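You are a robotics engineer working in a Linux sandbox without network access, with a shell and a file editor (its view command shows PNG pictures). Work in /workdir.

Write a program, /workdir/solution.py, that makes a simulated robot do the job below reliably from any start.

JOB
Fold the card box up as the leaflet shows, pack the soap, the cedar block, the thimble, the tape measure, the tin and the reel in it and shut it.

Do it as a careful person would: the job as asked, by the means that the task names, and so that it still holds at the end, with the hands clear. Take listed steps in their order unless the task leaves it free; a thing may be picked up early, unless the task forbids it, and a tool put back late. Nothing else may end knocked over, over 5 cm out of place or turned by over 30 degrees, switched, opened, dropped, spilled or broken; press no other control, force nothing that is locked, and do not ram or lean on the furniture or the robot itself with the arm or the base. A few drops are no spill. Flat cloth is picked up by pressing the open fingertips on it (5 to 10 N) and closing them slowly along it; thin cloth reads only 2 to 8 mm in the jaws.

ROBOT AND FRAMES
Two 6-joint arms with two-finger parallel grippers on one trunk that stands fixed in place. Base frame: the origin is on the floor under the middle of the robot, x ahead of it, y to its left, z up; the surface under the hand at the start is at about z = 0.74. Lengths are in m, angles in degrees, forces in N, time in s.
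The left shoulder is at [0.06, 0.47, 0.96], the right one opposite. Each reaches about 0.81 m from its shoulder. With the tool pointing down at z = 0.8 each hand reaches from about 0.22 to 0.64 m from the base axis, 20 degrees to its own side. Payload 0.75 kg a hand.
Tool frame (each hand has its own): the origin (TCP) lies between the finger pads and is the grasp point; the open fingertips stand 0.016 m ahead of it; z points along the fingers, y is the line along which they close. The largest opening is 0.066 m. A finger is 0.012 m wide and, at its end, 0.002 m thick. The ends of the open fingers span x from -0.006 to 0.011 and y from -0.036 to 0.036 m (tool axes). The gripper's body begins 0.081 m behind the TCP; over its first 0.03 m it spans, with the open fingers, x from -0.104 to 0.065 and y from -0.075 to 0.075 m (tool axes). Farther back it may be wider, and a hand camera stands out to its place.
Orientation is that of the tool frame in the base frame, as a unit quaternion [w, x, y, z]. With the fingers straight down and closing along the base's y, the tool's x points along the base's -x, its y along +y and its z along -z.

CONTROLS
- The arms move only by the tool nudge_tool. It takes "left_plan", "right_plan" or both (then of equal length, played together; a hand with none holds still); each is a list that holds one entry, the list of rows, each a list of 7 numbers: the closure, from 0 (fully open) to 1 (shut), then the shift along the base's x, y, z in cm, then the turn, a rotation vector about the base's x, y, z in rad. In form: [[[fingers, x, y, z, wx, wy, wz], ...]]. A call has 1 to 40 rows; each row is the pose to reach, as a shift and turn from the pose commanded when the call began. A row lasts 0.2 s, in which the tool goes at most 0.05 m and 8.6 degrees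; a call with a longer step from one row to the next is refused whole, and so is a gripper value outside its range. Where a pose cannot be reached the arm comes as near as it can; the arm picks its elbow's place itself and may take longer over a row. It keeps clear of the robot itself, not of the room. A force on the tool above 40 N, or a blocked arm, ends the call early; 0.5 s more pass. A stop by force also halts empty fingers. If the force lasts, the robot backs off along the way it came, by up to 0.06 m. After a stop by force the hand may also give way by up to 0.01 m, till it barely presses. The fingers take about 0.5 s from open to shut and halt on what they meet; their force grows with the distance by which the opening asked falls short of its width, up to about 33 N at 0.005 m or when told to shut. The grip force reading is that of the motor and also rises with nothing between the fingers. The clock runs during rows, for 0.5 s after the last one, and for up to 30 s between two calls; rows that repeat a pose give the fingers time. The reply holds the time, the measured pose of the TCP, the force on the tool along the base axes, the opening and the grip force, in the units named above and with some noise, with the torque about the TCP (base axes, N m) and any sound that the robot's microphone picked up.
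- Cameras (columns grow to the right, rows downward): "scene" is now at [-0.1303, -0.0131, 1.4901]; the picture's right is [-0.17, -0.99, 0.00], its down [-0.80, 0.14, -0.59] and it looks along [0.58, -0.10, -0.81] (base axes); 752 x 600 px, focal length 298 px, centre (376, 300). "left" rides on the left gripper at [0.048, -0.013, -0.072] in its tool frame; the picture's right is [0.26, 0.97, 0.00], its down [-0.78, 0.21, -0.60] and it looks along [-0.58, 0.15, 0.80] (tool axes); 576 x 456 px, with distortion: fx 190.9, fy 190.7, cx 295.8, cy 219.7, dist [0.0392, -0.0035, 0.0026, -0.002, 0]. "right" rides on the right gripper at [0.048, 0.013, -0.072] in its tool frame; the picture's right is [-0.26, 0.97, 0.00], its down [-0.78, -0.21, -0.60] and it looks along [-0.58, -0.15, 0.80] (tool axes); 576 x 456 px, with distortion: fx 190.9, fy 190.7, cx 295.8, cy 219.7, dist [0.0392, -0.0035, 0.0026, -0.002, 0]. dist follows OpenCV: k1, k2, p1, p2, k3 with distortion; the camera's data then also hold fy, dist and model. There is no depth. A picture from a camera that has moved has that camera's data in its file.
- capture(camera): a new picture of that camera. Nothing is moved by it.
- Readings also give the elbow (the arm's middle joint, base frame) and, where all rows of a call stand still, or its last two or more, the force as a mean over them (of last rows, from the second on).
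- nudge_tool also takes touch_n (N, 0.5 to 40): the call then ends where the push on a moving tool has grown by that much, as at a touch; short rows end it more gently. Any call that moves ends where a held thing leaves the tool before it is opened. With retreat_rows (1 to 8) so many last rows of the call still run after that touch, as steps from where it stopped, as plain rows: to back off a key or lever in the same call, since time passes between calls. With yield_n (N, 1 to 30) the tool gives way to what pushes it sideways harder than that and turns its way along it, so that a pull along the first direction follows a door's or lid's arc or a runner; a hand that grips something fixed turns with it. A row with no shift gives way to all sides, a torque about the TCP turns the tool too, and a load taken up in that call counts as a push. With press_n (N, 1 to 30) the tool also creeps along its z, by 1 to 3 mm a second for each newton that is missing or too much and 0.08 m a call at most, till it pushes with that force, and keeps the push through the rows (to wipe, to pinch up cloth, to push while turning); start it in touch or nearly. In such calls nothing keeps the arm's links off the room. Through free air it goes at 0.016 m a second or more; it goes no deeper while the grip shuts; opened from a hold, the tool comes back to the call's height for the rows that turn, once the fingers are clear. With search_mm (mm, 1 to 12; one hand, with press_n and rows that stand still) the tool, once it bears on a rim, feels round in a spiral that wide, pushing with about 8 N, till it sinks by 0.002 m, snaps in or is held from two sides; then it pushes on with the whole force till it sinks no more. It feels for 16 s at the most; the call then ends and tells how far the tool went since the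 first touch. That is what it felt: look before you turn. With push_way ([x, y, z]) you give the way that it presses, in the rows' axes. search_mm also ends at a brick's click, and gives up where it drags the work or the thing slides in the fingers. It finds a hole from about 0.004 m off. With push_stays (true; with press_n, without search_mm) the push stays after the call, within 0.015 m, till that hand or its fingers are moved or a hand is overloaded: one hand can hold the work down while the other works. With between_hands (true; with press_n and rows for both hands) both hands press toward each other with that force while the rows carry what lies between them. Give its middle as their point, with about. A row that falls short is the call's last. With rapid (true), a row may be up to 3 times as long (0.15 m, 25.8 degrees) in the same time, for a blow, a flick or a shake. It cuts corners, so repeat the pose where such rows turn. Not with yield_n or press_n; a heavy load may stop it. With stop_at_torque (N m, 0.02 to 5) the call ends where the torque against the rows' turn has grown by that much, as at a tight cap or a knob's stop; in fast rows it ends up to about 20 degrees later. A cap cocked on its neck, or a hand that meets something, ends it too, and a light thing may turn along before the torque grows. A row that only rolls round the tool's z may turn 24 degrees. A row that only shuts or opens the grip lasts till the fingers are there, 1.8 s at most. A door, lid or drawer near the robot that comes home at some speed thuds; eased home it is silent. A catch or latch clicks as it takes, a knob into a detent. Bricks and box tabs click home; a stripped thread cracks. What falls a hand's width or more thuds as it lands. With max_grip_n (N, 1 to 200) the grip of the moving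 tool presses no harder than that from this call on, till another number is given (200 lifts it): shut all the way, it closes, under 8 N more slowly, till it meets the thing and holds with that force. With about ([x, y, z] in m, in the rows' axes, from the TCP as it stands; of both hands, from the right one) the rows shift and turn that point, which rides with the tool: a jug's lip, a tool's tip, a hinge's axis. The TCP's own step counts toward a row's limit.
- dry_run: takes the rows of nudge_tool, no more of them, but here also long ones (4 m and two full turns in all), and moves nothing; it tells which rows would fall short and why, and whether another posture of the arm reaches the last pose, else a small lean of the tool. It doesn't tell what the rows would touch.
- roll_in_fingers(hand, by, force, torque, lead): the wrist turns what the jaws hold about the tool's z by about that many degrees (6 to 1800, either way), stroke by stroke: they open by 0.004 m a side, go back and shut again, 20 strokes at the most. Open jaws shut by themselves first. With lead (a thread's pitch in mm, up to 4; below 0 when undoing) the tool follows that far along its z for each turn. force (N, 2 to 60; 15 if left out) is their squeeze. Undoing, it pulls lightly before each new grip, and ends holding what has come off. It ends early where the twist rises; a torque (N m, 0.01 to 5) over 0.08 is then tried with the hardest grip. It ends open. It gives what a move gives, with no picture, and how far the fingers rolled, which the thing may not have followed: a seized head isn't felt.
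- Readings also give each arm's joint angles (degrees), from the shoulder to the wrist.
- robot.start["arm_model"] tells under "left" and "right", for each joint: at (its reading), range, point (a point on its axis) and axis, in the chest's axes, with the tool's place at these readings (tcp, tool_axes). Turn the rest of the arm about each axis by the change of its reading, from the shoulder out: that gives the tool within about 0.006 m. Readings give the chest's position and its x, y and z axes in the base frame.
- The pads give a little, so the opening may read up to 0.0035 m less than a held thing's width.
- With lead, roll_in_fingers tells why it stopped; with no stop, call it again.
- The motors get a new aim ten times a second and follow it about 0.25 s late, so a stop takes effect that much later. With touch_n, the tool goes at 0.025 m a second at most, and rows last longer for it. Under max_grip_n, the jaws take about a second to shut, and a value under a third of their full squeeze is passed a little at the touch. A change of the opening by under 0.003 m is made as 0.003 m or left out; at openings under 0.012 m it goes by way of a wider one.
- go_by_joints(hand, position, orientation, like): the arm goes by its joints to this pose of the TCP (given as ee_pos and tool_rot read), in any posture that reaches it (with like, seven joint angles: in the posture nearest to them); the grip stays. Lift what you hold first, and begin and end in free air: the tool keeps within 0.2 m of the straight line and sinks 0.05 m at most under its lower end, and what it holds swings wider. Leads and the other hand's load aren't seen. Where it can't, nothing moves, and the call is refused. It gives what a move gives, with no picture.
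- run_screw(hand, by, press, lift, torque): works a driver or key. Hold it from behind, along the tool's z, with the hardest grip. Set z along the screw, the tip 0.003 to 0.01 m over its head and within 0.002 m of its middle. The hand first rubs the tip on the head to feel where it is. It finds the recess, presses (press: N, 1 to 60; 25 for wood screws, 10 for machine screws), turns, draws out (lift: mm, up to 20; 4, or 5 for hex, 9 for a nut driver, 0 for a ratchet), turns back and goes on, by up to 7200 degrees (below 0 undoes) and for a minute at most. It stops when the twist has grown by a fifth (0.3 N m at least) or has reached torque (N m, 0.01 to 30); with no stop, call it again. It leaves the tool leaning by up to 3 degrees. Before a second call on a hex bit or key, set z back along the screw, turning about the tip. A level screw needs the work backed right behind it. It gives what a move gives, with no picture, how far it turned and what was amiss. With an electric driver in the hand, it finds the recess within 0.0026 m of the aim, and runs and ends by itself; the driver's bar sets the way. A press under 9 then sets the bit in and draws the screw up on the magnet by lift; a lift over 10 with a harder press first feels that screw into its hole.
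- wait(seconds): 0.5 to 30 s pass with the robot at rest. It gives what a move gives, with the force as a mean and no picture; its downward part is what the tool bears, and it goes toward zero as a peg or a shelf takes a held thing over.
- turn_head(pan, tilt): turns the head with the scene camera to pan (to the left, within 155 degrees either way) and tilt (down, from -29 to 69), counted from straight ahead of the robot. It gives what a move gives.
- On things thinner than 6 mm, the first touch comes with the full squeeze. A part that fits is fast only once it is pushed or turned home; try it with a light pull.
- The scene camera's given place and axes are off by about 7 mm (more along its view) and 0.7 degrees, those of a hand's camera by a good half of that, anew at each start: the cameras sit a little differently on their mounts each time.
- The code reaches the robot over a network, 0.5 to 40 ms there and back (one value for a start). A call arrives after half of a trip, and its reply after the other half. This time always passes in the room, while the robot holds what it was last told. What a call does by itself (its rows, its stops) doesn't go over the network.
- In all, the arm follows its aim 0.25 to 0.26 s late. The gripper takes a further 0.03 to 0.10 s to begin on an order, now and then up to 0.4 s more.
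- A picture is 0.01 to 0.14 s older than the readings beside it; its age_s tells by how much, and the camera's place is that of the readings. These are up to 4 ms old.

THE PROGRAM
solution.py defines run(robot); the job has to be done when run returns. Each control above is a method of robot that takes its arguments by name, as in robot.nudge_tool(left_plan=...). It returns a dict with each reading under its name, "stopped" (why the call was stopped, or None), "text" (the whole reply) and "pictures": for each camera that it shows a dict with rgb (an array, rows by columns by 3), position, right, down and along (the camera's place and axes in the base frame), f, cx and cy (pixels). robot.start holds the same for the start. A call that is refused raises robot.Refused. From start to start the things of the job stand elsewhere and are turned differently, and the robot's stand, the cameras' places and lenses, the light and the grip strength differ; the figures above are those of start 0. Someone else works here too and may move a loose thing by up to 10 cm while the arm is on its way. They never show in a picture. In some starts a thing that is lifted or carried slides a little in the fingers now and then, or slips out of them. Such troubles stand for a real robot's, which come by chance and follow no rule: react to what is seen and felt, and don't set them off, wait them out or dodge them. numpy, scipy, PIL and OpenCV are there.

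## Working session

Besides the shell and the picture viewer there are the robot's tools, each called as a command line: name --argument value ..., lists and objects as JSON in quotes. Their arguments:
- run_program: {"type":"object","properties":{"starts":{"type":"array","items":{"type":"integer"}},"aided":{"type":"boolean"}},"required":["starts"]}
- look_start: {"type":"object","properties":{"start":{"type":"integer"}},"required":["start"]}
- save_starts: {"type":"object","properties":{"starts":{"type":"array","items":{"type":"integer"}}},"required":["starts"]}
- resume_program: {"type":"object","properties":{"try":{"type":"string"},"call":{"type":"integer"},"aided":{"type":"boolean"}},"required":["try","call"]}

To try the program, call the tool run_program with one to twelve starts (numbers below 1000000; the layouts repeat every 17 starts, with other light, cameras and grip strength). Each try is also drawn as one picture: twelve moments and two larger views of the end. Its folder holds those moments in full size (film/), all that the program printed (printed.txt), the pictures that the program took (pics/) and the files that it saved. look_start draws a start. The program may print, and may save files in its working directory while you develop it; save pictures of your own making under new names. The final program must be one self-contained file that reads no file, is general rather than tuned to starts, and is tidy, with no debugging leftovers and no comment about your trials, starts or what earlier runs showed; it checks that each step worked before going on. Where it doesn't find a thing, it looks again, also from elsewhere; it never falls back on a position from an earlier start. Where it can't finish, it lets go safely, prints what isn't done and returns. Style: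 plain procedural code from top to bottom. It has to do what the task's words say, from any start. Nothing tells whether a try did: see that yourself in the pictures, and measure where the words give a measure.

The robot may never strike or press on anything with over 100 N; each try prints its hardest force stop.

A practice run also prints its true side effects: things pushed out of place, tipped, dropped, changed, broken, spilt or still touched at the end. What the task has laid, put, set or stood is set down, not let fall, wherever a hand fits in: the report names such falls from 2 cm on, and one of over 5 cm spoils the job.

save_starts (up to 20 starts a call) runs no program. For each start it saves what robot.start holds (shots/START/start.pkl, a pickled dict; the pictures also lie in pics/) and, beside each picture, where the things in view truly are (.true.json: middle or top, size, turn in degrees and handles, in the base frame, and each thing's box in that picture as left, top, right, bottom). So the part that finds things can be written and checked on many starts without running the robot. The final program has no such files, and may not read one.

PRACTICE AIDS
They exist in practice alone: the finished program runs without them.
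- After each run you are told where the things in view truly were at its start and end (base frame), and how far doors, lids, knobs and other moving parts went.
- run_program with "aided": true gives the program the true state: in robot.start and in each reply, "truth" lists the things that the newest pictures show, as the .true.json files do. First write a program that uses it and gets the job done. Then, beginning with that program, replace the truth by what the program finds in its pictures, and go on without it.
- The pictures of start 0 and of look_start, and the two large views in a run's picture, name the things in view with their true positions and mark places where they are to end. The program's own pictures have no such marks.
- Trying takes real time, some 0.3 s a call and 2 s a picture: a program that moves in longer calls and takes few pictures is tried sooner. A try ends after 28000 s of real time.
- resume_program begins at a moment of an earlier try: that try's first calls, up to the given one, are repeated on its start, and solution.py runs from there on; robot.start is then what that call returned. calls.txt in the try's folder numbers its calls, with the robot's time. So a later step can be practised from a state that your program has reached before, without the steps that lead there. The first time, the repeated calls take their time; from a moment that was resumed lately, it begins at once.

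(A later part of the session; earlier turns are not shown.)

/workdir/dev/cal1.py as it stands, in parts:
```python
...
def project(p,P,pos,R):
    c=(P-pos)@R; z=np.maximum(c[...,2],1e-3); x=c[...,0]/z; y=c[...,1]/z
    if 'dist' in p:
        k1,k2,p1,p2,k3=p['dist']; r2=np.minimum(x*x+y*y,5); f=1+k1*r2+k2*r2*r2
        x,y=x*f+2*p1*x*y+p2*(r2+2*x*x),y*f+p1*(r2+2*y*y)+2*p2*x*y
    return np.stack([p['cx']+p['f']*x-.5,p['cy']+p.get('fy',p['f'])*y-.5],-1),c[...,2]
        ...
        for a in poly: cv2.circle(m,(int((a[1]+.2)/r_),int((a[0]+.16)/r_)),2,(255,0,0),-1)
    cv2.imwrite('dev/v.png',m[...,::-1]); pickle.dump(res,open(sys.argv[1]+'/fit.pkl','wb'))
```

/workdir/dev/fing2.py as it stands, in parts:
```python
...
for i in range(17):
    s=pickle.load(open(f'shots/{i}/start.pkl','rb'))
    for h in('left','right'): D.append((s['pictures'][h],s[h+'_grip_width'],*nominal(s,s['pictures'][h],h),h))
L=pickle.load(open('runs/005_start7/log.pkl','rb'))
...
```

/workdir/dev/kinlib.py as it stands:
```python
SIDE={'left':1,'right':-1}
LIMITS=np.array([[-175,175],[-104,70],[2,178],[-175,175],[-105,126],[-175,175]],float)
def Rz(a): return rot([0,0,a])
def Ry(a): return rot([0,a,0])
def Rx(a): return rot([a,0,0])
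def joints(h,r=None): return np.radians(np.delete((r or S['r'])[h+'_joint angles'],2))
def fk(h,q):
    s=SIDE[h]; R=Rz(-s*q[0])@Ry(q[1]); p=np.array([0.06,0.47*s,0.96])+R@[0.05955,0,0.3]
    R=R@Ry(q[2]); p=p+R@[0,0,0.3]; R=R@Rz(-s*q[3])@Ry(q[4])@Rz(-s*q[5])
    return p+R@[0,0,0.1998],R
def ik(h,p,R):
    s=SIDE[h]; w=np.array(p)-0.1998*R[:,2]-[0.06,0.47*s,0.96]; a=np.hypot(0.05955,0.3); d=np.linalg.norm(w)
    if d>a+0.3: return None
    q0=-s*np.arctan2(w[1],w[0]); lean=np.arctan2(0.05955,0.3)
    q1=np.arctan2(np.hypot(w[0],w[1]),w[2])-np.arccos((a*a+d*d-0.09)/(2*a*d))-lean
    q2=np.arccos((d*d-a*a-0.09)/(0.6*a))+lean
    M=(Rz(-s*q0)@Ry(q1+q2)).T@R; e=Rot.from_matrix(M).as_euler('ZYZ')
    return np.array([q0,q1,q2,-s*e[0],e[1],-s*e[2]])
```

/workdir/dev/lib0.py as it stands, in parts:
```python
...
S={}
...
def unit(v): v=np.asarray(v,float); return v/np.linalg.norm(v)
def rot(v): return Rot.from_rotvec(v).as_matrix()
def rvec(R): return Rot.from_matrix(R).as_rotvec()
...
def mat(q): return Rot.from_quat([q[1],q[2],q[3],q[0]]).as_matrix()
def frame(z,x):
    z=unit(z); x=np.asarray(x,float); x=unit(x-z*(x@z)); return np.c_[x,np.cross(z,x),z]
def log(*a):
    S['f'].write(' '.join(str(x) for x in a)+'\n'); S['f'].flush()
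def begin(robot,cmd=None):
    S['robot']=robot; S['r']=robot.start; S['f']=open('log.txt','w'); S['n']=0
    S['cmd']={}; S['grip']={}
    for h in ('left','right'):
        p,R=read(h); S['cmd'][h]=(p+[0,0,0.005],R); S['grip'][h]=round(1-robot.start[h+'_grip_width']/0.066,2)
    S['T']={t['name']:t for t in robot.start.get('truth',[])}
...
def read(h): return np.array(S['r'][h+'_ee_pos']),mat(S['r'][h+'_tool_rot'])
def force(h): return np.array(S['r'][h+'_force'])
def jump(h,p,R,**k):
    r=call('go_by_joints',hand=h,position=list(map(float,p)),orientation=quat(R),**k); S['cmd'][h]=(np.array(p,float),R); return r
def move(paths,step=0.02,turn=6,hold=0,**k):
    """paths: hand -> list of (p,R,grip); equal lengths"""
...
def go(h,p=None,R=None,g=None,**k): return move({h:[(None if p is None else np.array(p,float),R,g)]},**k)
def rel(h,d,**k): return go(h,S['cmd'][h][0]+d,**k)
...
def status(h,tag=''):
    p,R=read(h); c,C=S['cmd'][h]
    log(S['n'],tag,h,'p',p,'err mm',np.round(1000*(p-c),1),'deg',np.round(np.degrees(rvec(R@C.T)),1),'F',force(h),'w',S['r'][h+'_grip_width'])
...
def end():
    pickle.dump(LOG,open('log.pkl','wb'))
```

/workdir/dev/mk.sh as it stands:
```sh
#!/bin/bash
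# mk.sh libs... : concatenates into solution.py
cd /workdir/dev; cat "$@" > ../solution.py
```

```bash
cd /workdir; cat > dev/cal2.py <<'EOF'
import sys; sys.path.insert(0,'dev')
exec(open('dev/lib0.py').read()); exec(open('dev/kinlib.py').read())
from scipy.optimize import least_squares
np.set_printoptions(precision=2)
L=pickle.load(open('runs/004_start7/log.pkl','rb')); F=pickle.load(open('runs/004_start7/fit.pkl','rb'))
M={'left':np.array([-0.0085,0.0018,0.0029,-0.0072,-0.0035,0.0032]),'right':np.array([0.0052,-0.0033,-0.0024,0.0018,0.0003,-0.0053])}
for h in SIDE:
    D=[]
    for e,f in zip(L,F):
        if e['cam']!=h or f[2]>.5: continue
        p=e['pic']; t=np.array(e['r'][h+'_ee_pos']); T=mat(e['r'][h+'_tool_rot'])
        c=T.T@(p['position']-t)+M[h][:3]; C=rot(M[h][3:])@T.T@Rot.from_matrix(np.c_[p['right'],p['down'],p['along']]).as_matrix()
        Rt=f[1]@C.T; pt=f[0]-Rt@c; q=joints(h,e['r']); D.append((q,pt-t,rvec(Rt@T.T),T))
        print(h,np.round(np.degrees(q)),(pt-t)*1000,np.degrees(rvec(Rt@T.T)),'tool',np.degrees(T.T@rvec(Rt@T.T)))
    def res(x):
        o=[]
        for q,dp,dr,T in D:
            p0,R0=fk(h,q); p,R=fk(h,q+x[:6]); 
            o.append(np.r_[(p-p0+x[6:9]+R0@x[9:12]-dp)*1000,np.degrees(rvec(R@R0.T)+R0@x[12:15]-dr)*2])
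        return np.r_[np.ravel(o),x[:6]/.05,x[6:9]/.001,x[9:12]/.001,x[12:]/.005]
    r=least_squares(res,np.zeros(15)); print(np.degrees(r.x[:6]),r.x[6:12]*1000,np.degrees(r.x[12:])); print(r.fun[:-15].reshape(-1,6).T)
EOF
python3 dev/cal2.py
```

```text
left [52. 27. 80.  0. 74.  7.] [ 3.8  -4.16  2.08] [ 0.15 -0.08 -0.35] tool [-0.18  0.05  0.35]
left [51. 33. 86.  0. 62.  6.] [ 1.68 -3.84  1.46] [ 0.21 -0.46 -0.51] tool [-0.48 -0.17  0.51]
left [51. 33. 86.  0. 62. 51.] [ 1.2  -2.63  0.92] [-0.35 -0.19 -0.57] tool [ 0.34 -0.2   0.57]
left [ 51.  33.  86.  -0.  62. -38.] [ 1.63 -3.93 -0.37] [ 0.02 -0.75 -0.55] tool [-0.75  0.01  0.54]
left [ 46.  40.  73.  -0.  68. -89.] [ 1.26 -5.33 -0.22] [ 0.14 -1.09 -0.64] tool [-0.67  0.88  0.62]
left [  39.   42.   79.   34.   44. -162.] [-1.25 -4.73 -0.99] [ 0.17 -1.09 -0.18] tool [0.17 0.86 0.69]
left [  38.   44.   80.   49.   34. -175.] [-1.52 -4.47 -0.83] [ 0.38 -0.99 -0.07] tool [0.28 0.73 0.73]
left [ 33.  55.  61.  38.  56. -78.] [ 0.02 -3.77 -1.16] [ 0.65 -0.97 -0.07] tool [-0.77  0.7   0.53]
left [ 40.  42.  89.  47.  41. -86.] [ 0.56 -2.76 -1.07] [ 0.7  -0.97 -0.3 ] tool [-0.65  0.77  0.71]
left [ 49.  32. 109.  60.  30. -93.] [-0.03 -0.75  0.27] [ 1.05 -1.04 -0.31] tool [-0.7   1.12  0.73]
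left [ 61.  30. 112.  86.   2. -26.] [-0.37 -1.13 -2.46] [ 0.71 -0.83 -0.2 ] tool [-0.57 -0.5   0.82]
left [ 59.  39.  95.  96. -10. -17.] [-1.44  1.57 -2.45] [ 0.45 -0.81 -0.66] tool [ 0.2  -0.23  1.09]
left [  55.   36.   98.  174.   -9. -114.] [-3.74  0.14 -2.23] [ 1.14  0.47 -0.77] tool [-0.92  0.79  0.8 ]
[ 0.49  0.27 -0.09 -0.63 -0.77  0.17] [ 0.38 -0.56  0.97 -0.76  1.25 -0.79] [-0.03  0.27  0.  ]
[[-1.67  0.13 -0.03  0.04 -0.41  0.24 -0.02  0.89  0.22  0.73 -0.07 -0.28 -0.16]
 [ 0.43  0.2  -0.12 -0.81 -0.18  0.84  0.9   0.23  0.11 -1.09  1.29 -1.62  0.37]
 [-2.13 -1.53 -0.98  0.29 -0.05  0.81  0.54 -0.08  0.06 -1.    1.73  1.61 -0.24]
 [-0.08 -0.26  0.51  0.26 -0.01  0.19  0.06  0.09  0.01 -0.67 -0.22  0.31 -0.22]
 [-1.18 -0.36 -0.7  -0.17  0.09  0.18  0.2   0.46  0.41  0.5   0.66  0.75 -0.06]
 [-0.33 -0.23 -0.13 -0.18  0.09 -0.01  0.01 -0.28 -0.11 -0.24 -0.63  0.45 -0.19]]
right [50. 27. 81.  0. 74.  6.] [-1.75  1.37 -0.54] [ 1.64  1.78 -2.85] tool [-2.5   0.12  2.78]
right [51. 33. 86.  0. 62.  6.] [-1.4   0.66 -0.25] [ 1.56  1.51 -3.24] tool [-2.21 -0.02  3.21]
right [51. 33. 86.  0. 62. 51.] [-1.08 -0.38 -0.06] [ 2.03  1.43 -3.12] tool [-2.05  1.46  3.09]
right [ 51.  33.  86.  -0.  62. -38.] [-1.37  0.44  0.42] [ 1.32  1.73 -3.42] tool [-1.8  -1.34  3.38]
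right [ 46.  40.  73.  -0.  68. -89.] [-1.62  0.03  0.25] [ 1.4   1.3  -3.16] tool [ 0.07 -1.98  3.11]
right [  40.   42.   80.   35.   44. -163.] [ 4.56 -2.42  3.2 ] [ 1.38  1.7  -3.39] tool [1.44 0.19 3.76]
right [  38.   44.   80.   49.   34. -176.] [ 6.78 -4.14  3.97] [ 1.31  1.77 -3.18] tool [0.86 0.63 3.72]
right [ 33.  54.  62.  39.  56. -79.] [ 4.33 -2.86  4.86] [ 1.61  1.95 -3.15] tool [ 0.16 -2.    3.51]
right [ 49.  32. 109.  60.  30. -93.] [ 5.84 -2.67  4.07] [ 0.58  1.88 -4.15] tool [ 0.72 -1.03  4.42]
right [ 61.  30. 112. 101.   1. -40.] [ 7.94 -4.87 -0.16] [ 1.41  1.67 -3.92] tool [-0.06 -0.9   4.39]
right [ 58.  39.  95.  96. -11. -17.] [ 7.03 -9.22  0.88] [ 1.69  2.29 -3.52] tool [ 0.69 -0.34  4.47]
right [  55.   36.   98.  175.  -10. -116.] [ 4.01 -7.19  1.25] [ 1.51  2.63 -3.36] tool [0.09 0.53 4.5 ]
[-0.91 -0.32  0.41  2.54 -0.38  1.16] [-0.38 -0.31 -0.19 -0.28  0.66  0.16] [-0.21  0.12  0.01]
[[ 0.11  0.4   0.6  -0.06  0.45 -0.16 -0.66  0.21  0.09 -0.83 -0.05  0.28]
 [-0.65 -0.39  0.64 -0.55 -0.66 -0.11 -0.49  1.27  0.99 -1.14  0.64  0.77]
 [ 0.95  0.82  0.61  0.13  0.43  0.21 -0.6   0.34 -1.15  0.8  -1.06 -1.29]
 [ 0.32  0.25 -0.41  0.33  0.32  0.2   0.52  0.16  0.32 -0.8  -0.32 -0.44]
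 [ 0.23  0.5   0.43 -0.    0.45 -0.19 -0.07 -0.22 -0.21  0.51 -0.71 -0.51]
 [-0.04 -0.16 -0.42  0.18  0.08 -0.27 -0.78  0.11  0.43 -0.04 -0.24 -0.29]]
```

```bash
cd /workdir; cat > dev/e3.py <<'EOF'
def run(robot):
    begin(robot); rng=np.random.default_rng(0); D=[]
    Rd={h:frame([0,0,-1],[-1,s,0]) for h,s in SIDE.items()}
    for h,s in SIDE.items(): jump(h,[0.33,0.3*s,0.95],Rd[h])
    for i in range(45):
        P={}
        for h,s in SIDE.items():
            while True:
                p=np.array([rng.uniform(.28,.6),s*rng.uniform(.2,.45),rng.uniform(.84,.95)]); 
                z=unit([rng.uniform(-.4,.9),-s*rng.uniform(-.3,1),-1]); R=rot(z*rng.uniform(-1.6,1.6))@frame(z,[-1,s*.6,0])
                c,C=S['cmd'][h]; Q=[ik(h,c+t*(p-c),rot(t*rvec(R@C.T))@C) for t in np.linspace(0,1,12)]
                if all(q is not None and np.all(np.degrees(q)>LIMITS[:,0]+12) and np.all(np.degrees(q)<LIMITS[:,1]-12) and q[4]>.3 and abs(q[3])<1.5 for q in Q): break
            P[h]=[(p,R,0)]
        prev={h:ik(h,*S['cmd'][h]) for h in SIDE}
        move(P,step=0.04,turn=8,hold=1)
        for h in SIDE: D.append((h,prev[h],ik(h,*S['cmd'][h]),ik(h,*read(h)),force(h)))
    pickle.dump(D,open('sag.pkl','wb'))
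    h='left'; move({h:[(np.array([.42,.2*s,.85]),frame([0,-.6*s,-1],[0,s,0]),0)] for h,s in SIDE.items()})
    go(h,[.42,.05,.80])
    for ax in range(3):
        o=[]
        for d in [1]*8+[-1]*12+[1]*4:
            rel(h,np.eye(3)[ax]*d*.0015); o.append(1000*(read(h)[0]-S['cmd'][h][0]))
        log(ax); log(np.round(np.array(o).T,1))
    for i in range(16):
        rel(h,[0,0,-.005]); status(h)
        if abs(force(h)[2])>15: break
    go(h,[.42,.05,.85])
    end()
EOF
dev/mk.sh lib0.py kinlib.py e3.py
```

```text
(no output)
```

run_program --starts '[7]'

```text
start 7: the program ran to its end; ended at 211 s after 131 calls; force stops 0; side effects: none; picture: runs/006_start7/film.png
truly, at the start (base frame, m): card box middle [0.451, 0.01, 0.741], turned -174.0 degrees; soap middle [0.57, 0.316, 0.75], turned -145.0 degrees; card box inside top [0.451, 0.009, 0.743], turned -174.0 degrees; cedar block middle [0.404, -0.362, 0.749], turned -159.0 degrees; thimble middle [0.612, -0.432, 0.751], turned -69.0 degrees; tape measure middle [0.283, -0.286, 0.748], turned -47.0 degrees; tin middle [0.456, 0.268, 0.749], turned 136.0 degrees; reel middle [0.378, 0.354, 0.752], turned -112.0 degrees; card box inner wall middle [0.434, 0.17, 0.741], turned to 0.0 degrees (shut 90.0, open 0.0); card box wall top middle [0.437, 0.143, 0.741], turned to -0.0 degrees (shut 90.0, open 0.0); card box front wall middle [0.44, 0.116, 0.741], turned to -0.0 degrees (shut 90.0, open 0.0); card box right front ear middle [0.32, 0.104, 0.741], turned to -0.0 degrees (shut 90.0, open 0.0); card box right side middle [0.331, -0.003, 0.741], turned to 0.0 degrees (shut 90.0, open 0.0); card box left front ear middle [0.559, 0.13, 0.741], turned to -0.0 degrees (shut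 90.0, open 0.0); card box right back ear middle [0.343, -0.107, 0.741], turned to 0.0 degrees (shut 90.0, open 0.0); card box left side middle [0.571, 0.024, 0.741], turned to 0.0 degrees (shut 90.0, open 0.0)
truly, at the end (base frame, m): card box middle [0.453, 0.009, 0.742], turned -174.0 degrees; soap middle [0.57, 0.316, 0.75], turned -145.0 degrees; card box inside top [0.453, 0.007, 0.743], turned -174.0 degrees; cedar block middle [0.404, -0.362, 0.749], turned -159.0 degrees; thimble middle [0.612, -0.432, 0.751], turned -69.0 degrees; tape measure middle [0.283, -0.286, 0.748], turned -47.0 degrees; tin middle [0.456, 0.268, 0.749], turned 136.0 degrees; reel middle [0.378, 0.354, 0.752], turned -112.0 degrees; card box front wall middle [0.441, 0.114, 0.742], turned to 0.0 degrees (shut 90.0, open 0.0); card box right lid wing middle [0.366, -0.212, 0.742], turned to 0.0 degrees (shut 90.0, open 0.0); card box lid middle [0.476, -0.196, 0.741], turned to 0.0 degrees (shut 90.0, open 0.0); card box wall top middle [0.438, 0.141, 0.742], turned to -0.0 degrees (shut 90.0, open 0.0); card box right side middle [0.333, -0.005, 0.742], turned to 0.0 degrees (shut 90.0, open 0.0); card box right front ear middle [0.321, 0.102, 0.742], turned to 0.0 degrees (shut 90.0, open 0.0); card box inner wall middle [0.435, 0.168, 0.742], turned to -0.0 degrees (shut 90.0, open 0.0); card box lid flap middle [0.487, -0.292, 0.741], turned to 0.0 degrees (shut 90.0, open 0.0)
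truly, parts that move: card box inner wall turns from 90 (shut) to 0 (open) degrees: 0 at the start, 0 to 0 on the way, -0 at the end; card box wall top turns from 90 (shut) to 0 (open) degrees: -0 at the start, -0 to -0 on the way, -0 at the end; card box front wall turns from 90 (shut) to 0 (open) degrees: -0 at the start, -0 to -0 on the way, 0 at the end; card box right front ear turns from 90 (shut) to 0 (open) degrees: -0 at the start, -0 to -0 on the way, 0 at the end; card box right side turns from 90 (shut) to 0 (open) degrees: 0 at the start, 0 to 0 on the way, 0 at the end; card box left front ear turns from 90 (shut) to 0 (open) degrees: -0 at the start, -0 to -0 on the way, -0 at the end; card box right back ear turns from 90 (shut) to 0 (open) degrees: 0 at the start, 0 to 0 on the way, 0 at the end; card box left side turns from 90 (shut) to 0 (open) degrees: 0 at the start, 0 to 0 on the way, 0 at the end
```

```bash
cd /workdir; cat $(ls -d runs/* | tail -1)/log.txt; cat > dev/sag.py <<'EOF'
import sys,glob
exec(open('dev/lib0.py').read()); exec(open('dev/kinlib.py').read())
np.set_printoptions(precision=3)
D=pickle.load(open(glob.glob('runs/006*')[0]+'/sag.pkl','rb'))
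def feats(h,q):
    s=SIDE[h]; p,R=fk(h,q); z=R[:,2]; g=np.array([0,0,-1.])
    R1=Rz(-s*q[0]); ay=R1[:,1]; R3=R1@Ry(q[1]+q[2]); R4=R3@Rz(-s*q[3])
    t=np.cross(z,g); tx=np.cross(R[:,0],g)
    ua=np.sin(q[1]+.196); fa=np.sin(q[1]+q[2])
    return [[1],[ua,fa,t@ay,tx@ay],[fa,t@ay,tx@ay],[t@(-s*R3[:,2]),tx@(-s*R3[:,2])],[t@R4[:,1],tx@R4[:,1]],[tx@(-s*z)]]
for h in SIDE:
  d=[x for x in D if x[0]==h]
  for j in range(6):
    A=np.array([feats(h,x[2])[j]+[np.tanh((x[2]-x[1])[j]/.03)] for x in d]); b=np.degrees([(x[3]-x[2])[j] for x in d])
    c=np.linalg.lstsq(A,b,rcond=None)[0]; print(h,j,c,'res %.2f raw %.2f'%((A@c-b).std(),b.std()))
EOF
python3 dev/sag.py
```

```text
0
[[ -5.8  -6.7  -7.2  -6.9  -7.3  -7.5  -7.5  -7.2  -5.5  -3.7  -1.6  -2.1  -1.5  -2.1  -1.9  -2.   -2.9  -2.4  -2.7  -2.8  -4.4  -6.2  -7.8  -8.3]
 [  4.9   3.9   2.8   3.2   2.5   1.8   2.3   2.7   2.9   2.8   2.7   4.4   5.3   4.7   5.6   5.1   5.1   5.7   6.2   5.8   5.8   5.9   5.2   4.3]
 [-11.2 -10.  -10.8 -10.4 -10.3 -10.4 -10.2 -10.  -10.  -10.  -10.1 -12.9 -14.1 -15.4 -16.8 -17.4 -19.2 -20.5 -21.  -20.7 -20.6 -20.6 -19.3 -18. ]]
1
[[ -8.2  -6.7  -6.2  -6.2  -7.   -7.   -6.3  -7.4  -7.5  -7.   -6.9  -5.9  -5.4  -4.   -4.5  -3.7  -3.3  -3.7  -3.   -3.1  -3.1  -3.1  -3.2  -4.4]
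 [  2.8   2.5   1.3   1.4   1.8   1.3   2.    1.9   3.5   5.    6.6   7.4   8.3   6.9   6.5   6.5   5.1   4.8   5.2   5.8   4.3   2.7   1.1   0.7]
 [-17.8 -18.1 -17.8 -18.4 -20.5 -20.3 -20.5 -20.  -19.9 -19.7 -19.7 -18.8 -17.7 -15.2 -14.3 -12.8 -10.8 -10.3  -9.8  -9.8  -9.8  -9.8  -9.8 -11.1]]
2
[[ -4.7  -4.7  -5.4  -5.8  -5.8  -6.5  -6.6  -6.9  -6.9  -6.3  -5.9  -5.   -4.5  -4.   -3.8  -3.4  -3.4  -3.4  -3.4  -3.6  -3.6  -3.8  -4.   -4.6]
 [  1.1   1.2   1.7   2.2   2.3   3.    3.2   3.2   3.2   3.    2.6   2.    1.4   1.1   1.    0.5   0.4   0.8   0.8   0.7   0.7   0.9   1.2   1.8]
 [-13.  -14.6 -16.5 -18.2 -19.6 -21.2 -20.5 -20.9 -19.3 -17.5 -15.6 -14.  -12.1 -10.3  -8.8  -7.2  -5.7  -5.5  -5.5  -5.5  -7.1  -8.8 -10.5 -12.2]]
122  left p [0.4162 0.051  0.7878] err mm [-3.8  1.  -7.2] deg [ 0.7  0.5 -0.2] F [-0.3 -0.5  1. ] w 0.0659
123  left p [0.4162 0.0514 0.7823] err mm [-3.8  1.4 -7.7] deg [ 0.8  0.6 -0.1] F [0.  0.9 0.9] w 0.0659
124  left p [0.4163 0.0513 0.7787] err mm [-3.7  1.3 -6.3] deg [ 0.7  0.6 -0.1] F [-0.7  0.6  1.6] w 0.0659
125  left p [0.4159 0.0515 0.7739] err mm [-4.1  1.5 -6.1] deg [ 0.7  0.6 -0.1] F [-0.5  1.2  0.8] w 0.0659
126  left p [0.4154 0.0521 0.7675] err mm [-4.6  2.1 -7.5] deg [ 0.8  0.8 -0.1] F [-0.6  1.3  2.2] w 0.0659
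127  left p [0.4156 0.052  0.763 ] err mm [-4.4  2.  -7. ] deg [ 0.8  0.7 -0. ] F [-0.7 -0.1  0.6] w 0.0659
128  left p [0.416  0.0514 0.7625] err mm [-4.   1.4 -2.5] deg [ 0.4  0.7 -0. ] F [-2.9  4.2  9.9] w 0.0659
129  left p [0.4169 0.0505 0.7625] err mm [-3.1  0.5  2.5] deg [0.  0.6 0.1] F [-4.3  5.8 12.3] w 0.0659
130  left p [0.4182 0.0491 0.7625] err mm [-1.8 -0.9  7.5] deg [-0.4  0.5  0.2] F [-5.8  6.4 18.3] w 0.0659
left 0 [ 0.054 -0.122] res 0.21 raw 0.24
left 1 [ 0.738  0.277  0.21  -0.393 -0.466] res 0.36 raw 0.53
left 2 [ 1.011 -0.257  0.533 -0.36 ] res 0.40 raw 0.61
left 3 [ 0.543 -0.015  0.013] res 0.27 raw 0.32
left 4 [ 0.62  -0.057 -0.126] res 0.27 raw 0.37
left 5 [ 0.201 -0.211] res 0.33 raw 0.41
right 0 [-0.008 -0.262] res 0.22 raw 0.33
right 1 [ 0.826  0.31   0.61  -0.049 -0.448] res 0.35 raw 0.54
right 2 [ 0.79  -0.303  0.043 -0.419] res 0.36 raw 0.61
right 3 [ 0.665  0.062 -0.035] res 0.34 raw 0.40
right 4 [ 0.386  0.055 -0.099] res 0.22 raw 0.27
right 5 [-0.074 -0.234] res 0.44 raw 0.50
```

```bash
cd /workdir; cat > dev/e3.py <<'EOF'
def run(robot):
    begin(robot); rng=np.random.default_rng(0); D=[]
    Rd={h:frame([0,0,-1],[-1,s,0]) for h,s in SIDE.items()}
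    for h,s in SIDE.items(): jump(h,[0.33,0.3*s,0.95],Rd[h])
    def rec(kind):
        for h in SIDE: D.append((h,kind,ik(h,*S['cmd'][h]),ik(h,*read(h)),np.r_[force(h),S['r'][h+'_wrist_torque']]))
    for i in range(22):
        P={}
        for h,s in SIDE.items():
            while True:
                p=np.array([rng.uniform(.28,.6),s*rng.uniform(.17,.40),rng.uniform(.86,.95)]); 
                z=unit([rng.uniform(-.4,.9),-s*rng.uniform(-.3,1.3),-1]); R=rot(z*rng.uniform(-1.6,1.6))@frame(z,[-1,s*.6,0])
                c,C=S['cmd'][h]; Q=[ik(h,c+t*(p-c),rot(t*rvec(R@C.T))@C) for t in np.linspace(0,1,12)]
                if all(q is not None and np.all(np.degrees(q)>LIMITS[:,0]+12) and np.all(np.degrees(q)<LIMITS[:,1]-12) and q[4]>.3 and abs(q[3])<1.5 for q in Q): break
            P[h]=[(p,R,0)]
        move(P,step=0.04,turn=8); q0={h:ik(h,*S['cmd'][h]) for h in SIDE}
        sg=rng.choice([-1,1],6)
        for k,m in enumerate((1,-1)):
            move({h:[fk(h,q0[h]+m*sg*np.radians(a))+(0,) for a in(-1,-.3,.4,1.1,1.8)] for h in SIDE}); rec(m*sg)
    pickle.dump(D,open('sag.pkl','wb'))
EOF
dev/mk.sh lib0.py kinlib.py e3.py
```

```text
(no output)
```

run_program --starts '[7,3,112]'

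```text
start 7: the program ran to its end; ended at 151 s after 68 calls; force stops 0; side effects: none; picture: runs/007_start7/film.png
truly, at the start (base frame, m): card box middle [0.451, 0.01, 0.741], turned -174.0 degrees; soap middle [0.57, 0.316, 0.75], turned -145.0 degrees; card box inside top [0.451, 0.009, 0.743], turned -174.0 degrees; cedar block middle [0.404, -0.362, 0.749], turned -159.0 degrees; thimble middle [0.612, -0.432, 0.751], turned -69.0 degrees; tape measure middle [0.283, -0.286, 0.748], turned -47.0 degrees; tin middle [0.456, 0.268, 0.749], turned 136.0 degrees; reel middle [0.378, 0.354, 0.752], turned -112.0 degrees; card box inner wall middle [0.434, 0.17, 0.741], turned to 0.0 degrees (shut 90.0, open 0.0); card box wall top middle [0.437, 0.143, 0.741], turned to -0.0 degrees (shut 90.0, open 0.0); card box front wall middle [0.44, 0.116, 0.741], turned to -0.0 degrees (shut 90.0, open 0.0); card box right front ear middle [0.32, 0.104, 0.741], turned to -0.0 degrees (shut 90.0, open 0.0); card box right side middle [0.331, -0.003, 0.741], turned to 0.0 degrees (shut 90.0, open 0.0); card box left front ear middle [0.559, 0.13, 0.741], turned to -0.0 degrees (shut 90.0, open 0.0); card box right back ear middle [0.343, -0.107, 0.741], turned to 0.0 degrees (shut 90.0, open 0.0); card box left side middle [0.571, 0.024, 0.741], turned to 0.0 degrees (shut 90.0, open 0.0)
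truly, at the end (base frame, m): card box middle [0.451, 0.01, 0.741], turned -174.0 degrees; soap middle [0.57, 0.316, 0.75], turned -145.0 degrees; card box inside top [0.451, 0.009, 0.743], turned -174.0 degrees; cedar block middle [0.404, -0.362, 0.749], turned -159.0 degrees; thimble middle [0.612, -0.432, 0.751], turned -69.0 degrees; tape measure middle [0.283, -0.286, 0.748], turned -47.0 degrees; tin middle [0.456, 0.268, 0.749], turned 136.0 degrees; reel middle [0.378, 0.354, 0.752], turned -112.0 degrees; card box right front ear middle [0.32, 0.104, 0.741], turned to -0.0 degrees (shut 90.0, open 0.0); card box inner wall middle [0.434, 0.17, 0.741], turned to 0.0 degrees (shut 90.0, open 0.0); card box wall top middle [0.437, 0.143, 0.741], turned to -0.0 degrees (shut 90.0, open 0.0); card box front wall middle [0.44, 0.116, 0.741], turned to -0.0 degrees (shut 90.0, open 0.0); card box right lid wing middle [0.364, -0.21, 0.741], turned to 0.0 degrees (shut 90.0, open 0.0); card box right side middle [0.331, -0.003, 0.741], turned to 0.0 degrees (shut 90.0, open 0.0); card box right back ear middle [0.343, -0.107, 0.741], turned to 0.0 degrees (shut 90.0, open 0.0); card box lid flap middle [0.484, -0.29, 0.741], turned to 0.0 degrees (shut 90.0, open 0.0)
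truly, parts that move: card box inner wall turns from 90 (shut) to 0 (open) degrees: 0 at the start, 0 to 0 on the way, 0 at the end; card box wall top turns from 90 (shut) to 0 (open) degrees: -0 at the start, -0 to -0 on the way, -0 at the end; card box front wall turns from 90 (shut) to 0 (open) degrees: -0 at the start, -0 to -0 on the way, -0 at the end; card box right front ear turns from 90 (shut) to 0 (open) degrees: -0 at the start, -0 to -0 on the way, -0 at the end; card box right side turns from 90 (shut) to 0 (open) degrees: 0 at the start, 0 to 0 on the way, 0 at the end; card box left front ear turns from 90 (shut) to 0 (open) degrees: -0 at the start, -0 to -0 on the way, -0 at the end; card box right back ear turns from 90 (shut) to 0 (open) degrees: 0 at the start, 0 to 0 on the way, 0 at the end; card box left side turns from 90 (shut) to 0 (open) degrees: 0 at the start, 0 to 0 on the way, 0 at the end

start 3: the program ran to its end; ended at 152 s after 68 calls; force stops 0; side effects: none; picture: runs/007_start3/film.png
truly, at the start (base frame, m): card box middle [0.461, 0.038, 0.741], turned 170.0 degrees; soap middle [0.327, 0.25, 0.75], turned 178.0 degrees; card box inside top [0.461, 0.036, 0.743], turned 170.0 degrees; cedar block middle [0.466, -0.359, 0.749], turned 149.0 degrees; thimble middle [0.665, -0.249, 0.751], turned 0.0 degrees; tape measure middle [0.3, -0.329, 0.748], turned 110.0 degrees; tin middle [0.578, 0.314, 0.749], turned -100.0 degrees; reel middle [0.5, 0.265, 0.752], turned -121.0 degrees; card box right lid wing middle [0.317, -0.15, 0.741], turned to 0.0 degrees (shut 90.0, open 0.0); card box right front ear middle [0.36, 0.164, 0.741], turned to -0.0 degrees (shut 90.0, open 0.0); card box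 right back ear middle [0.325, -0.045, 0.741], turned to 0.0 degrees (shut 90.0, open 0.0); card box lid middle [0.426, -0.165, 0.741], turned to 0.0 degrees (shut 90.0, open 0.0); card box right side middle [0.342, 0.058, 0.741], turned to 0.0 degrees (shut 90.0, open 0.0); card box back wall middle [0.443, -0.066, 0.741], turned to -0.0 degrees (shut 90.0, open 0.0); card box lid flap middle [0.41, -0.26, 0.741], turned to 0.0 degrees (shut 90.0, open 0.0); card box front wall middle [0.479, 0.142, 0.741], turned to -0.0 degrees (shut 90.0, open 0.0)
truly, at the end (base frame, m): card box middle [0.461, 0.038, 0.741], turned 170.0 degrees; soap middle [0.327, 0.25, 0.75], turned 178.0 degrees; card box inside top [0.461, 0.036, 0.743], turned 170.0 degrees; cedar block middle [0.466, -0.359, 0.749], turned 149.0 degrees; thimble middle [0.665, -0.249, 0.751], turned 0.0 degrees; tape measure middle [0.3, -0.329, 0.748], turned 110.0 degrees; tin middle [0.578, 0.314, 0.749], turned -100.0 degrees; reel middle [0.5, 0.265, 0.752], turned -121.0 degrees; card box right front ear middle [0.36, 0.164, 0.741], turned to -0.0 degrees (shut 90.0, open 0.0); card box right side middle [0.342, 0.058, 0.741], turned to 0.0 degrees (shut 90.0, open 0.0); card box wall top middle [0.484, 0.169, 0.741], turned to -0.0 degrees (shut 90.0, open 0.0); card box inner wall middle [0.488, 0.196, 0.741], turned to 0.0 degrees (shut 90.0, open 0.0); card box front wall middle [0.479, 0.142, 0.741], turned to -0.0 degrees (shut 90.0, open 0.0); card box lid flap middle [0.41, -0.26, 0.741], turned to 0.0 degrees (shut 90.0, open 0.0); card box right lid wing middle [0.317, -0.15, 0.741], turned to 0.0 degrees (shut 90.0, open 0.0); card box lid middle [0.426, -0.165, 0.741], turned to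 0.0 degrees (shut 90.0, open 0.0)
truly, parts that move: card box right lid wing turns from 90 (shut) to 0 (open) degrees: 0 at the start, 0 to 0 on the way, 0 at the end; card box right front ear turns from 90 (shut) to 0 (open) degrees: -0 at the start, -0 to -0 on the way, -0 at the end; card box right back ear turns from 90 (shut) to 0 (open) degrees: 0 at the start, 0 to 0 on the way, 0 at the end; card box lid turns from 90 (shut) to 0 (open) degrees: 0 at the start, 0 to 0 on the way, 0 at the end; card box right side turns from 90 (shut) to 0 (open) degrees: 0 at the start, 0 to 0 on the way, 0 at the end; card box back wall turns from 90 (shut) to 0 (open) degrees: -0 at the start, -0 to -0 on the way, -0 at the end; card box lid flap turns from 90 (shut) to 0 (open) degrees: 0 at the start, 0 to 0 on the way, 0 at the end; card box front wall turns from 90 (shut) to 0 (open) degrees: -0 at the start, -0 to -0 on the way, -0 at the end

start 112: the program ran to its end; ended at 152 s after 68 calls; force stops 0; side effects: none; picture: runs/007_start112/film.png
truly, at the start (base frame, m): card box middle [0.377, 0.029, 0.741], turned -161.0 degrees; soap middle [0.286, 0.288, 0.75], turned -114.0 degrees; card box inside top [0.378, 0.028, 0.743], turned -161.0 degrees; cedar block middle [0.33, -0.474, 0.749], turned -122.0 degrees; thimble middle [0.622, -0.394, 0.751], turned -58.0 degrees; tape measure middle [0.553, -0.45, 0.748], turned 109.0 degrees; tin middle [0.426, 0.294, 0.749], turned -119.0 degrees; reel middle [0.64, 0.367, 0.752], turned 127.0 degrees; card box front wall middle [0.342, 0.129, 0.741], turned to -0.0 degrees (shut 90.0, open 0.0); card box wall top middle [0.333, 0.155, 0.741], turned to -0.0 degrees (shut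 90.0, open 0.0); card box inner wall middle [0.324, 0.18, 0.741], turned to 0.0 degrees (shut 90.0, open 0.0); card box right front ear middle [0.228, 0.091, 0.741], turned to -0.0 degrees (shut 90.0, open 0.0); card box right side middle [0.264, -0.011, 0.741], turned to 0.0 degrees (shut 90.0, open 0.0); card box right lid wing middle [0.343, -0.205, 0.741], turned to 0.0 degrees (shut 90.0, open 0.0); card box left front ear middle [0.456, 0.17, 0.741], turned to -0.0 degrees (shut 90.0, open 0.0); card box lid middle [0.446, -0.165, 0.741], turned to 0.0 degrees (shut 90.0, open 0.0)
truly, at the end (base frame, m): card box middle [0.377, 0.029, 0.741], turned -161.0 degrees; soap middle [0.286, 0.288, 0.75], turned -114.0 degrees; card box inside top [0.378, 0.028, 0.743], turned -161.0 degrees; cedar block middle [0.33, -0.474, 0.749], turned -122.0 degrees; thimble middle [0.622, -0.394, 0.751], turned -58.0 degrees; tape measure middle [0.553, -0.45, 0.748], turned 109.0 degrees; tin middle [0.426, 0.294, 0.749], turned -119.0 degrees; reel middle [0.64, 0.367, 0.752], turned 127.0 degrees; card box inner wall middle [0.324, 0.18, 0.741], turned to 0.0 degrees (shut 90.0, open 0.0); card box wall top middle [0.333, 0.155, 0.741], turned to -0.0 degrees (shut 90.0, open 0.0); card box front wall middle [0.342, 0.129, 0.741], turned to -0.0 degrees (shut 90.0, open 0.0); card box left front ear middle [0.456, 0.17, 0.741], turned to -0.0 degrees (shut 90.0, open 0.0); card box right lid wing middle [0.343, -0.205, 0.741], turned to 0.0 degrees (shut 90.0, open 0.0); card box right front ear middle [0.228, 0.091, 0.741], turned to -0.0 degrees (shut 90.0, open 0.0); card box right back ear middle [0.299, -0.11, 0.741], turned to 0.0 degrees (shut 90.0, open 0.0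); card box left side middle [0.491, 0.069, 0.741], turned to 0.0 degrees (shut 90.0, open 0.0)
truly, parts that move: card box front wall turns from 90 (shut) to 0 (open) degrees: -0 at the start, -0 to -0 on the way, -0 at the end; card box wall top turns from 90 (shut) to 0 (open) degrees: -0 at the start, -0 to -0 on the way, -0 at the end; card box inner wall turns from 90 (shut) to 0 (open) degrees: 0 at the start, 0 to 0 on the way, 0 at the end; card box right front ear turns from 90 (shut) to 0 (open) degrees: -0 at the start, -0 to -0 on the way, -0 at the end; card box right side turns from 90 (shut) to 0 (open) degrees: 0 at the start, 0 to 0 on the way, 0 at the end; card box right lid wing turns from 90 (shut) to 0 (open) degrees: 0 at the start, 0 to 0 on the way, 0 at the end; card box left front ear turns from 90 (shut) to 0 (open) degrees: -0 at the start, -0 to -0 on the way, -0 at the end; card box lid turns from 90 (shut) to 0 (open) degrees: 0 at the start, 0 to 0 on the way, 0 at the end
```

```bash
cd /workdir; cat > dev/sag.py <<'EOF'
import sys,glob
exec(open('dev/lib0.py').read()); exec(open('dev/kinlib.py').read())
np.set_printoptions(precision=3)
def feats(h,q):
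    s=SIDE[h]; p,R=fk(h,q); z=R[:,2]; g=np.array([0,0,-1.])
    R1=Rz(-s*q[0]); ay=R1[:,1]; R3=R1@Ry(q[1]+q[2]); R4=R3@Rz(-s*q[3])
    t=np.cross(z,g); tx=np.cross(R[:,0],g)
    ua=np.sin(q[1]+.196); fa=np.sin(q[1]+q[2])
    return [[1],[ua,fa,t@ay],[fa,t@ay],[t@(-s*R3[:,2]),tx@(-s*R3[:,2])],[t@R4[:,1],tx@R4[:,1]],[tx@(-s*z)]]
def jac(h,q):
    p,R=fk(h,q); J=[]
    for j in range(6):
        a,A=fk(h,q+np.eye(6)[j]*1e-6); J.append(np.r_[a-p,rvec(A@R.T)]/1e-6)
    return np.array(J).T
for f in sorted(glob.glob('runs/*/sag.pkl'))[1:]:
 D=pickle.load(open(f,'rb')); print(f)
 for h in SIDE:
  d=[x for x in D if x[0]==h]
  tau=np.array([jac(h,x[3]).T@x[4] for x in d])
  for j in range(6):
    A=np.array([feats(h,x[2])[j]+[x[1][j]] for x in d]); b=np.degrees([(x[3]-x[2])[j] for x in d])
    c=np.linalg.lstsq(A,b,rcond=None)[0]; t=np.linalg.lstsq(A,tau[:,j],rcond=None)[0]
    print(h[0],j,c,'res %.2f'%((A@c-b).std()),'tauf %.2f kp %.0f'%(t[-1],t[-1]/np.radians(c[-1])))
EOF
python3 dev/sag.py
```

```text
runs/007_start112/sag.pkl
l 0 [-0.014 -0.296] res 0.13 tauf -0.08 kp 15
l 1 [ 0.882  0.628  0.024 -0.596] res 0.19 tauf -0.18 kp 17
l 2 [ 0.646  0.153 -0.405] res 0.19 tauf -0.57 kp 81
l 3 [ 0.435 -0.078 -0.232] res 0.22 tauf -0.02 kp 6
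l 4 [ 0.487 -0.015 -0.172] res 0.18 tauf -0.00 kp 1
l 5 [ 0.119 -0.299] res 0.28 tauf -0.02 kp 4
r 0 [-0.03  -0.267] res 0.11 tauf -0.04 kp 9
r 1 [ 0.961  0.554  0.284 -0.664] res 0.19 tauf -0.26 kp 22
r 2 [ 0.507  0.089 -0.51 ] res 0.20 tauf -0.58 kp 65
r 3 [ 0.592 -0.033 -0.216] res 0.32 tauf -0.02 kp 6
r 4 [ 0.287 -0.053 -0.124] res 0.17 tauf 0.11 kp -49
r 5 [-0.048 -0.203] res 0.33 tauf -0.02 kp 5
runs/007_start3/sag.pkl
l 0 [-0.03  -0.335] res 0.10 tauf -0.10 kp 17
l 1 [ 0.886  0.584  0.145 -0.634] res 0.17 tauf -0.17 kp 15
l 2 [ 0.697  0.064 -0.491] res 0.17 tauf -0.56 kp 66
l 3 [ 0.468 -0.038 -0.148] res 0.20 tauf -0.03 kp 12
l 4 [ 0.249 -0.042 -0.191] res 0.18 tauf 0.03 kp -9
l 5 [-0.078 -0.311] res 0.27 tauf -0.03 kp 5
r 0 [-0.056 -0.309] res 0.10 tauf -0.00 kp 0
r 1 [ 0.936  0.683  0.103 -0.649] res 0.18 tauf -0.27 kp 24
r 2 [ 0.453  0.184 -0.46 ] res 0.14 tauf -0.49 kp 61
r 3 [ 0.519 -0.02  -0.19 ] res 0.20 tauf -0.02 kp 5
r 4 [ 0.229 -0.014 -0.148] res 0.19 tauf 0.07 kp -26
r 5 [-0.17  -0.305] res 0.24 tauf -0.03 kp 6
runs/007_start7/sag.pkl
l 0 [-0.033 -0.213] res 0.14 tauf -0.02 kp 6
l 1 [ 0.999  0.482  0.218 -0.62 ] res 0.19 tauf -0.21 kp 19
l 2 [ 0.713  0.059 -0.415] res 0.18 tauf -0.56 kp 77
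l 3 [ 0.356 -0.208 -0.131] res 0.20 tauf -0.03 kp 15
l 4 [ 0.262  0.001 -0.148] res 0.18 tauf 0.04 kp -17
l 5 [ 0.196 -0.219] res 0.27 tauf -0.02 kp 5
r 0 [-0.029 -0.381] res 0.13 tauf -0.06 kp 9
r 1 [ 0.648  0.749  0.186 -0.595] res 0.19 tauf -0.28 kp 27
r 2 [ 0.581  0.075 -0.519] res 0.27 tauf -0.60 kp 66
r 3 [ 0.479  0.002 -0.217] res 0.23 tauf -0.04 kp 11
r 4 [ 0.154  0.03  -0.061] res 0.21 tauf 0.09 kp -89
r 5 [ 0.062 -0.37 ] res 0.30 tauf -0.02 kp 3
```

```bash
cd /workdir; cat > dev/top.py <<'EOF'
import sys; sys.path.insert(0,'dev')
from cal1 import *
r_=0.004; X,Y=np.meshgrid(np.arange(1.0,0.05,-r_),np.arange(.65,-.65,-r_),indexing='ij'); o=[]
for i in range(17):
    p=pickle.load(open(f'shots/{i}/start.pkl','rb'))['pictures']['scene']
    uv=project(p,np.stack([X,Y,0*X+.74],-1),p['position'],np.c_[p['right'],p['down'],p['along']])[0].astype(np.float32)
    im=(255*(cv2.remap(p['rgb'],uv[...,0],uv[...,1],1)/255.)**.7).astype(np.uint8)
    for x in(.2,.4,.6,.8): cv2.line(im,(0,int((1-x)/r_)),(400,int((1-x)/r_)),(255,255,255))
    cv2.line(im,(162,0),(162,400),(255,255,255)); cv2.putText(im,str(i),(3,15),0,.5,(255,255,0))
    for s in(1,-1): cv2.circle(im,(int((.65-.47*s)/r_),int(.94/r_)),150,(0,255,255))
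    o.append(im)
o+=[o[0]*0]*3
cv2.imwrite('dev/v.png',np.vstack([np.hstack(o[k:k+5]) for k in range(0,20,5)])[...,::-1])
EOF
python3 dev/top.py
```

```text
(no output)
```

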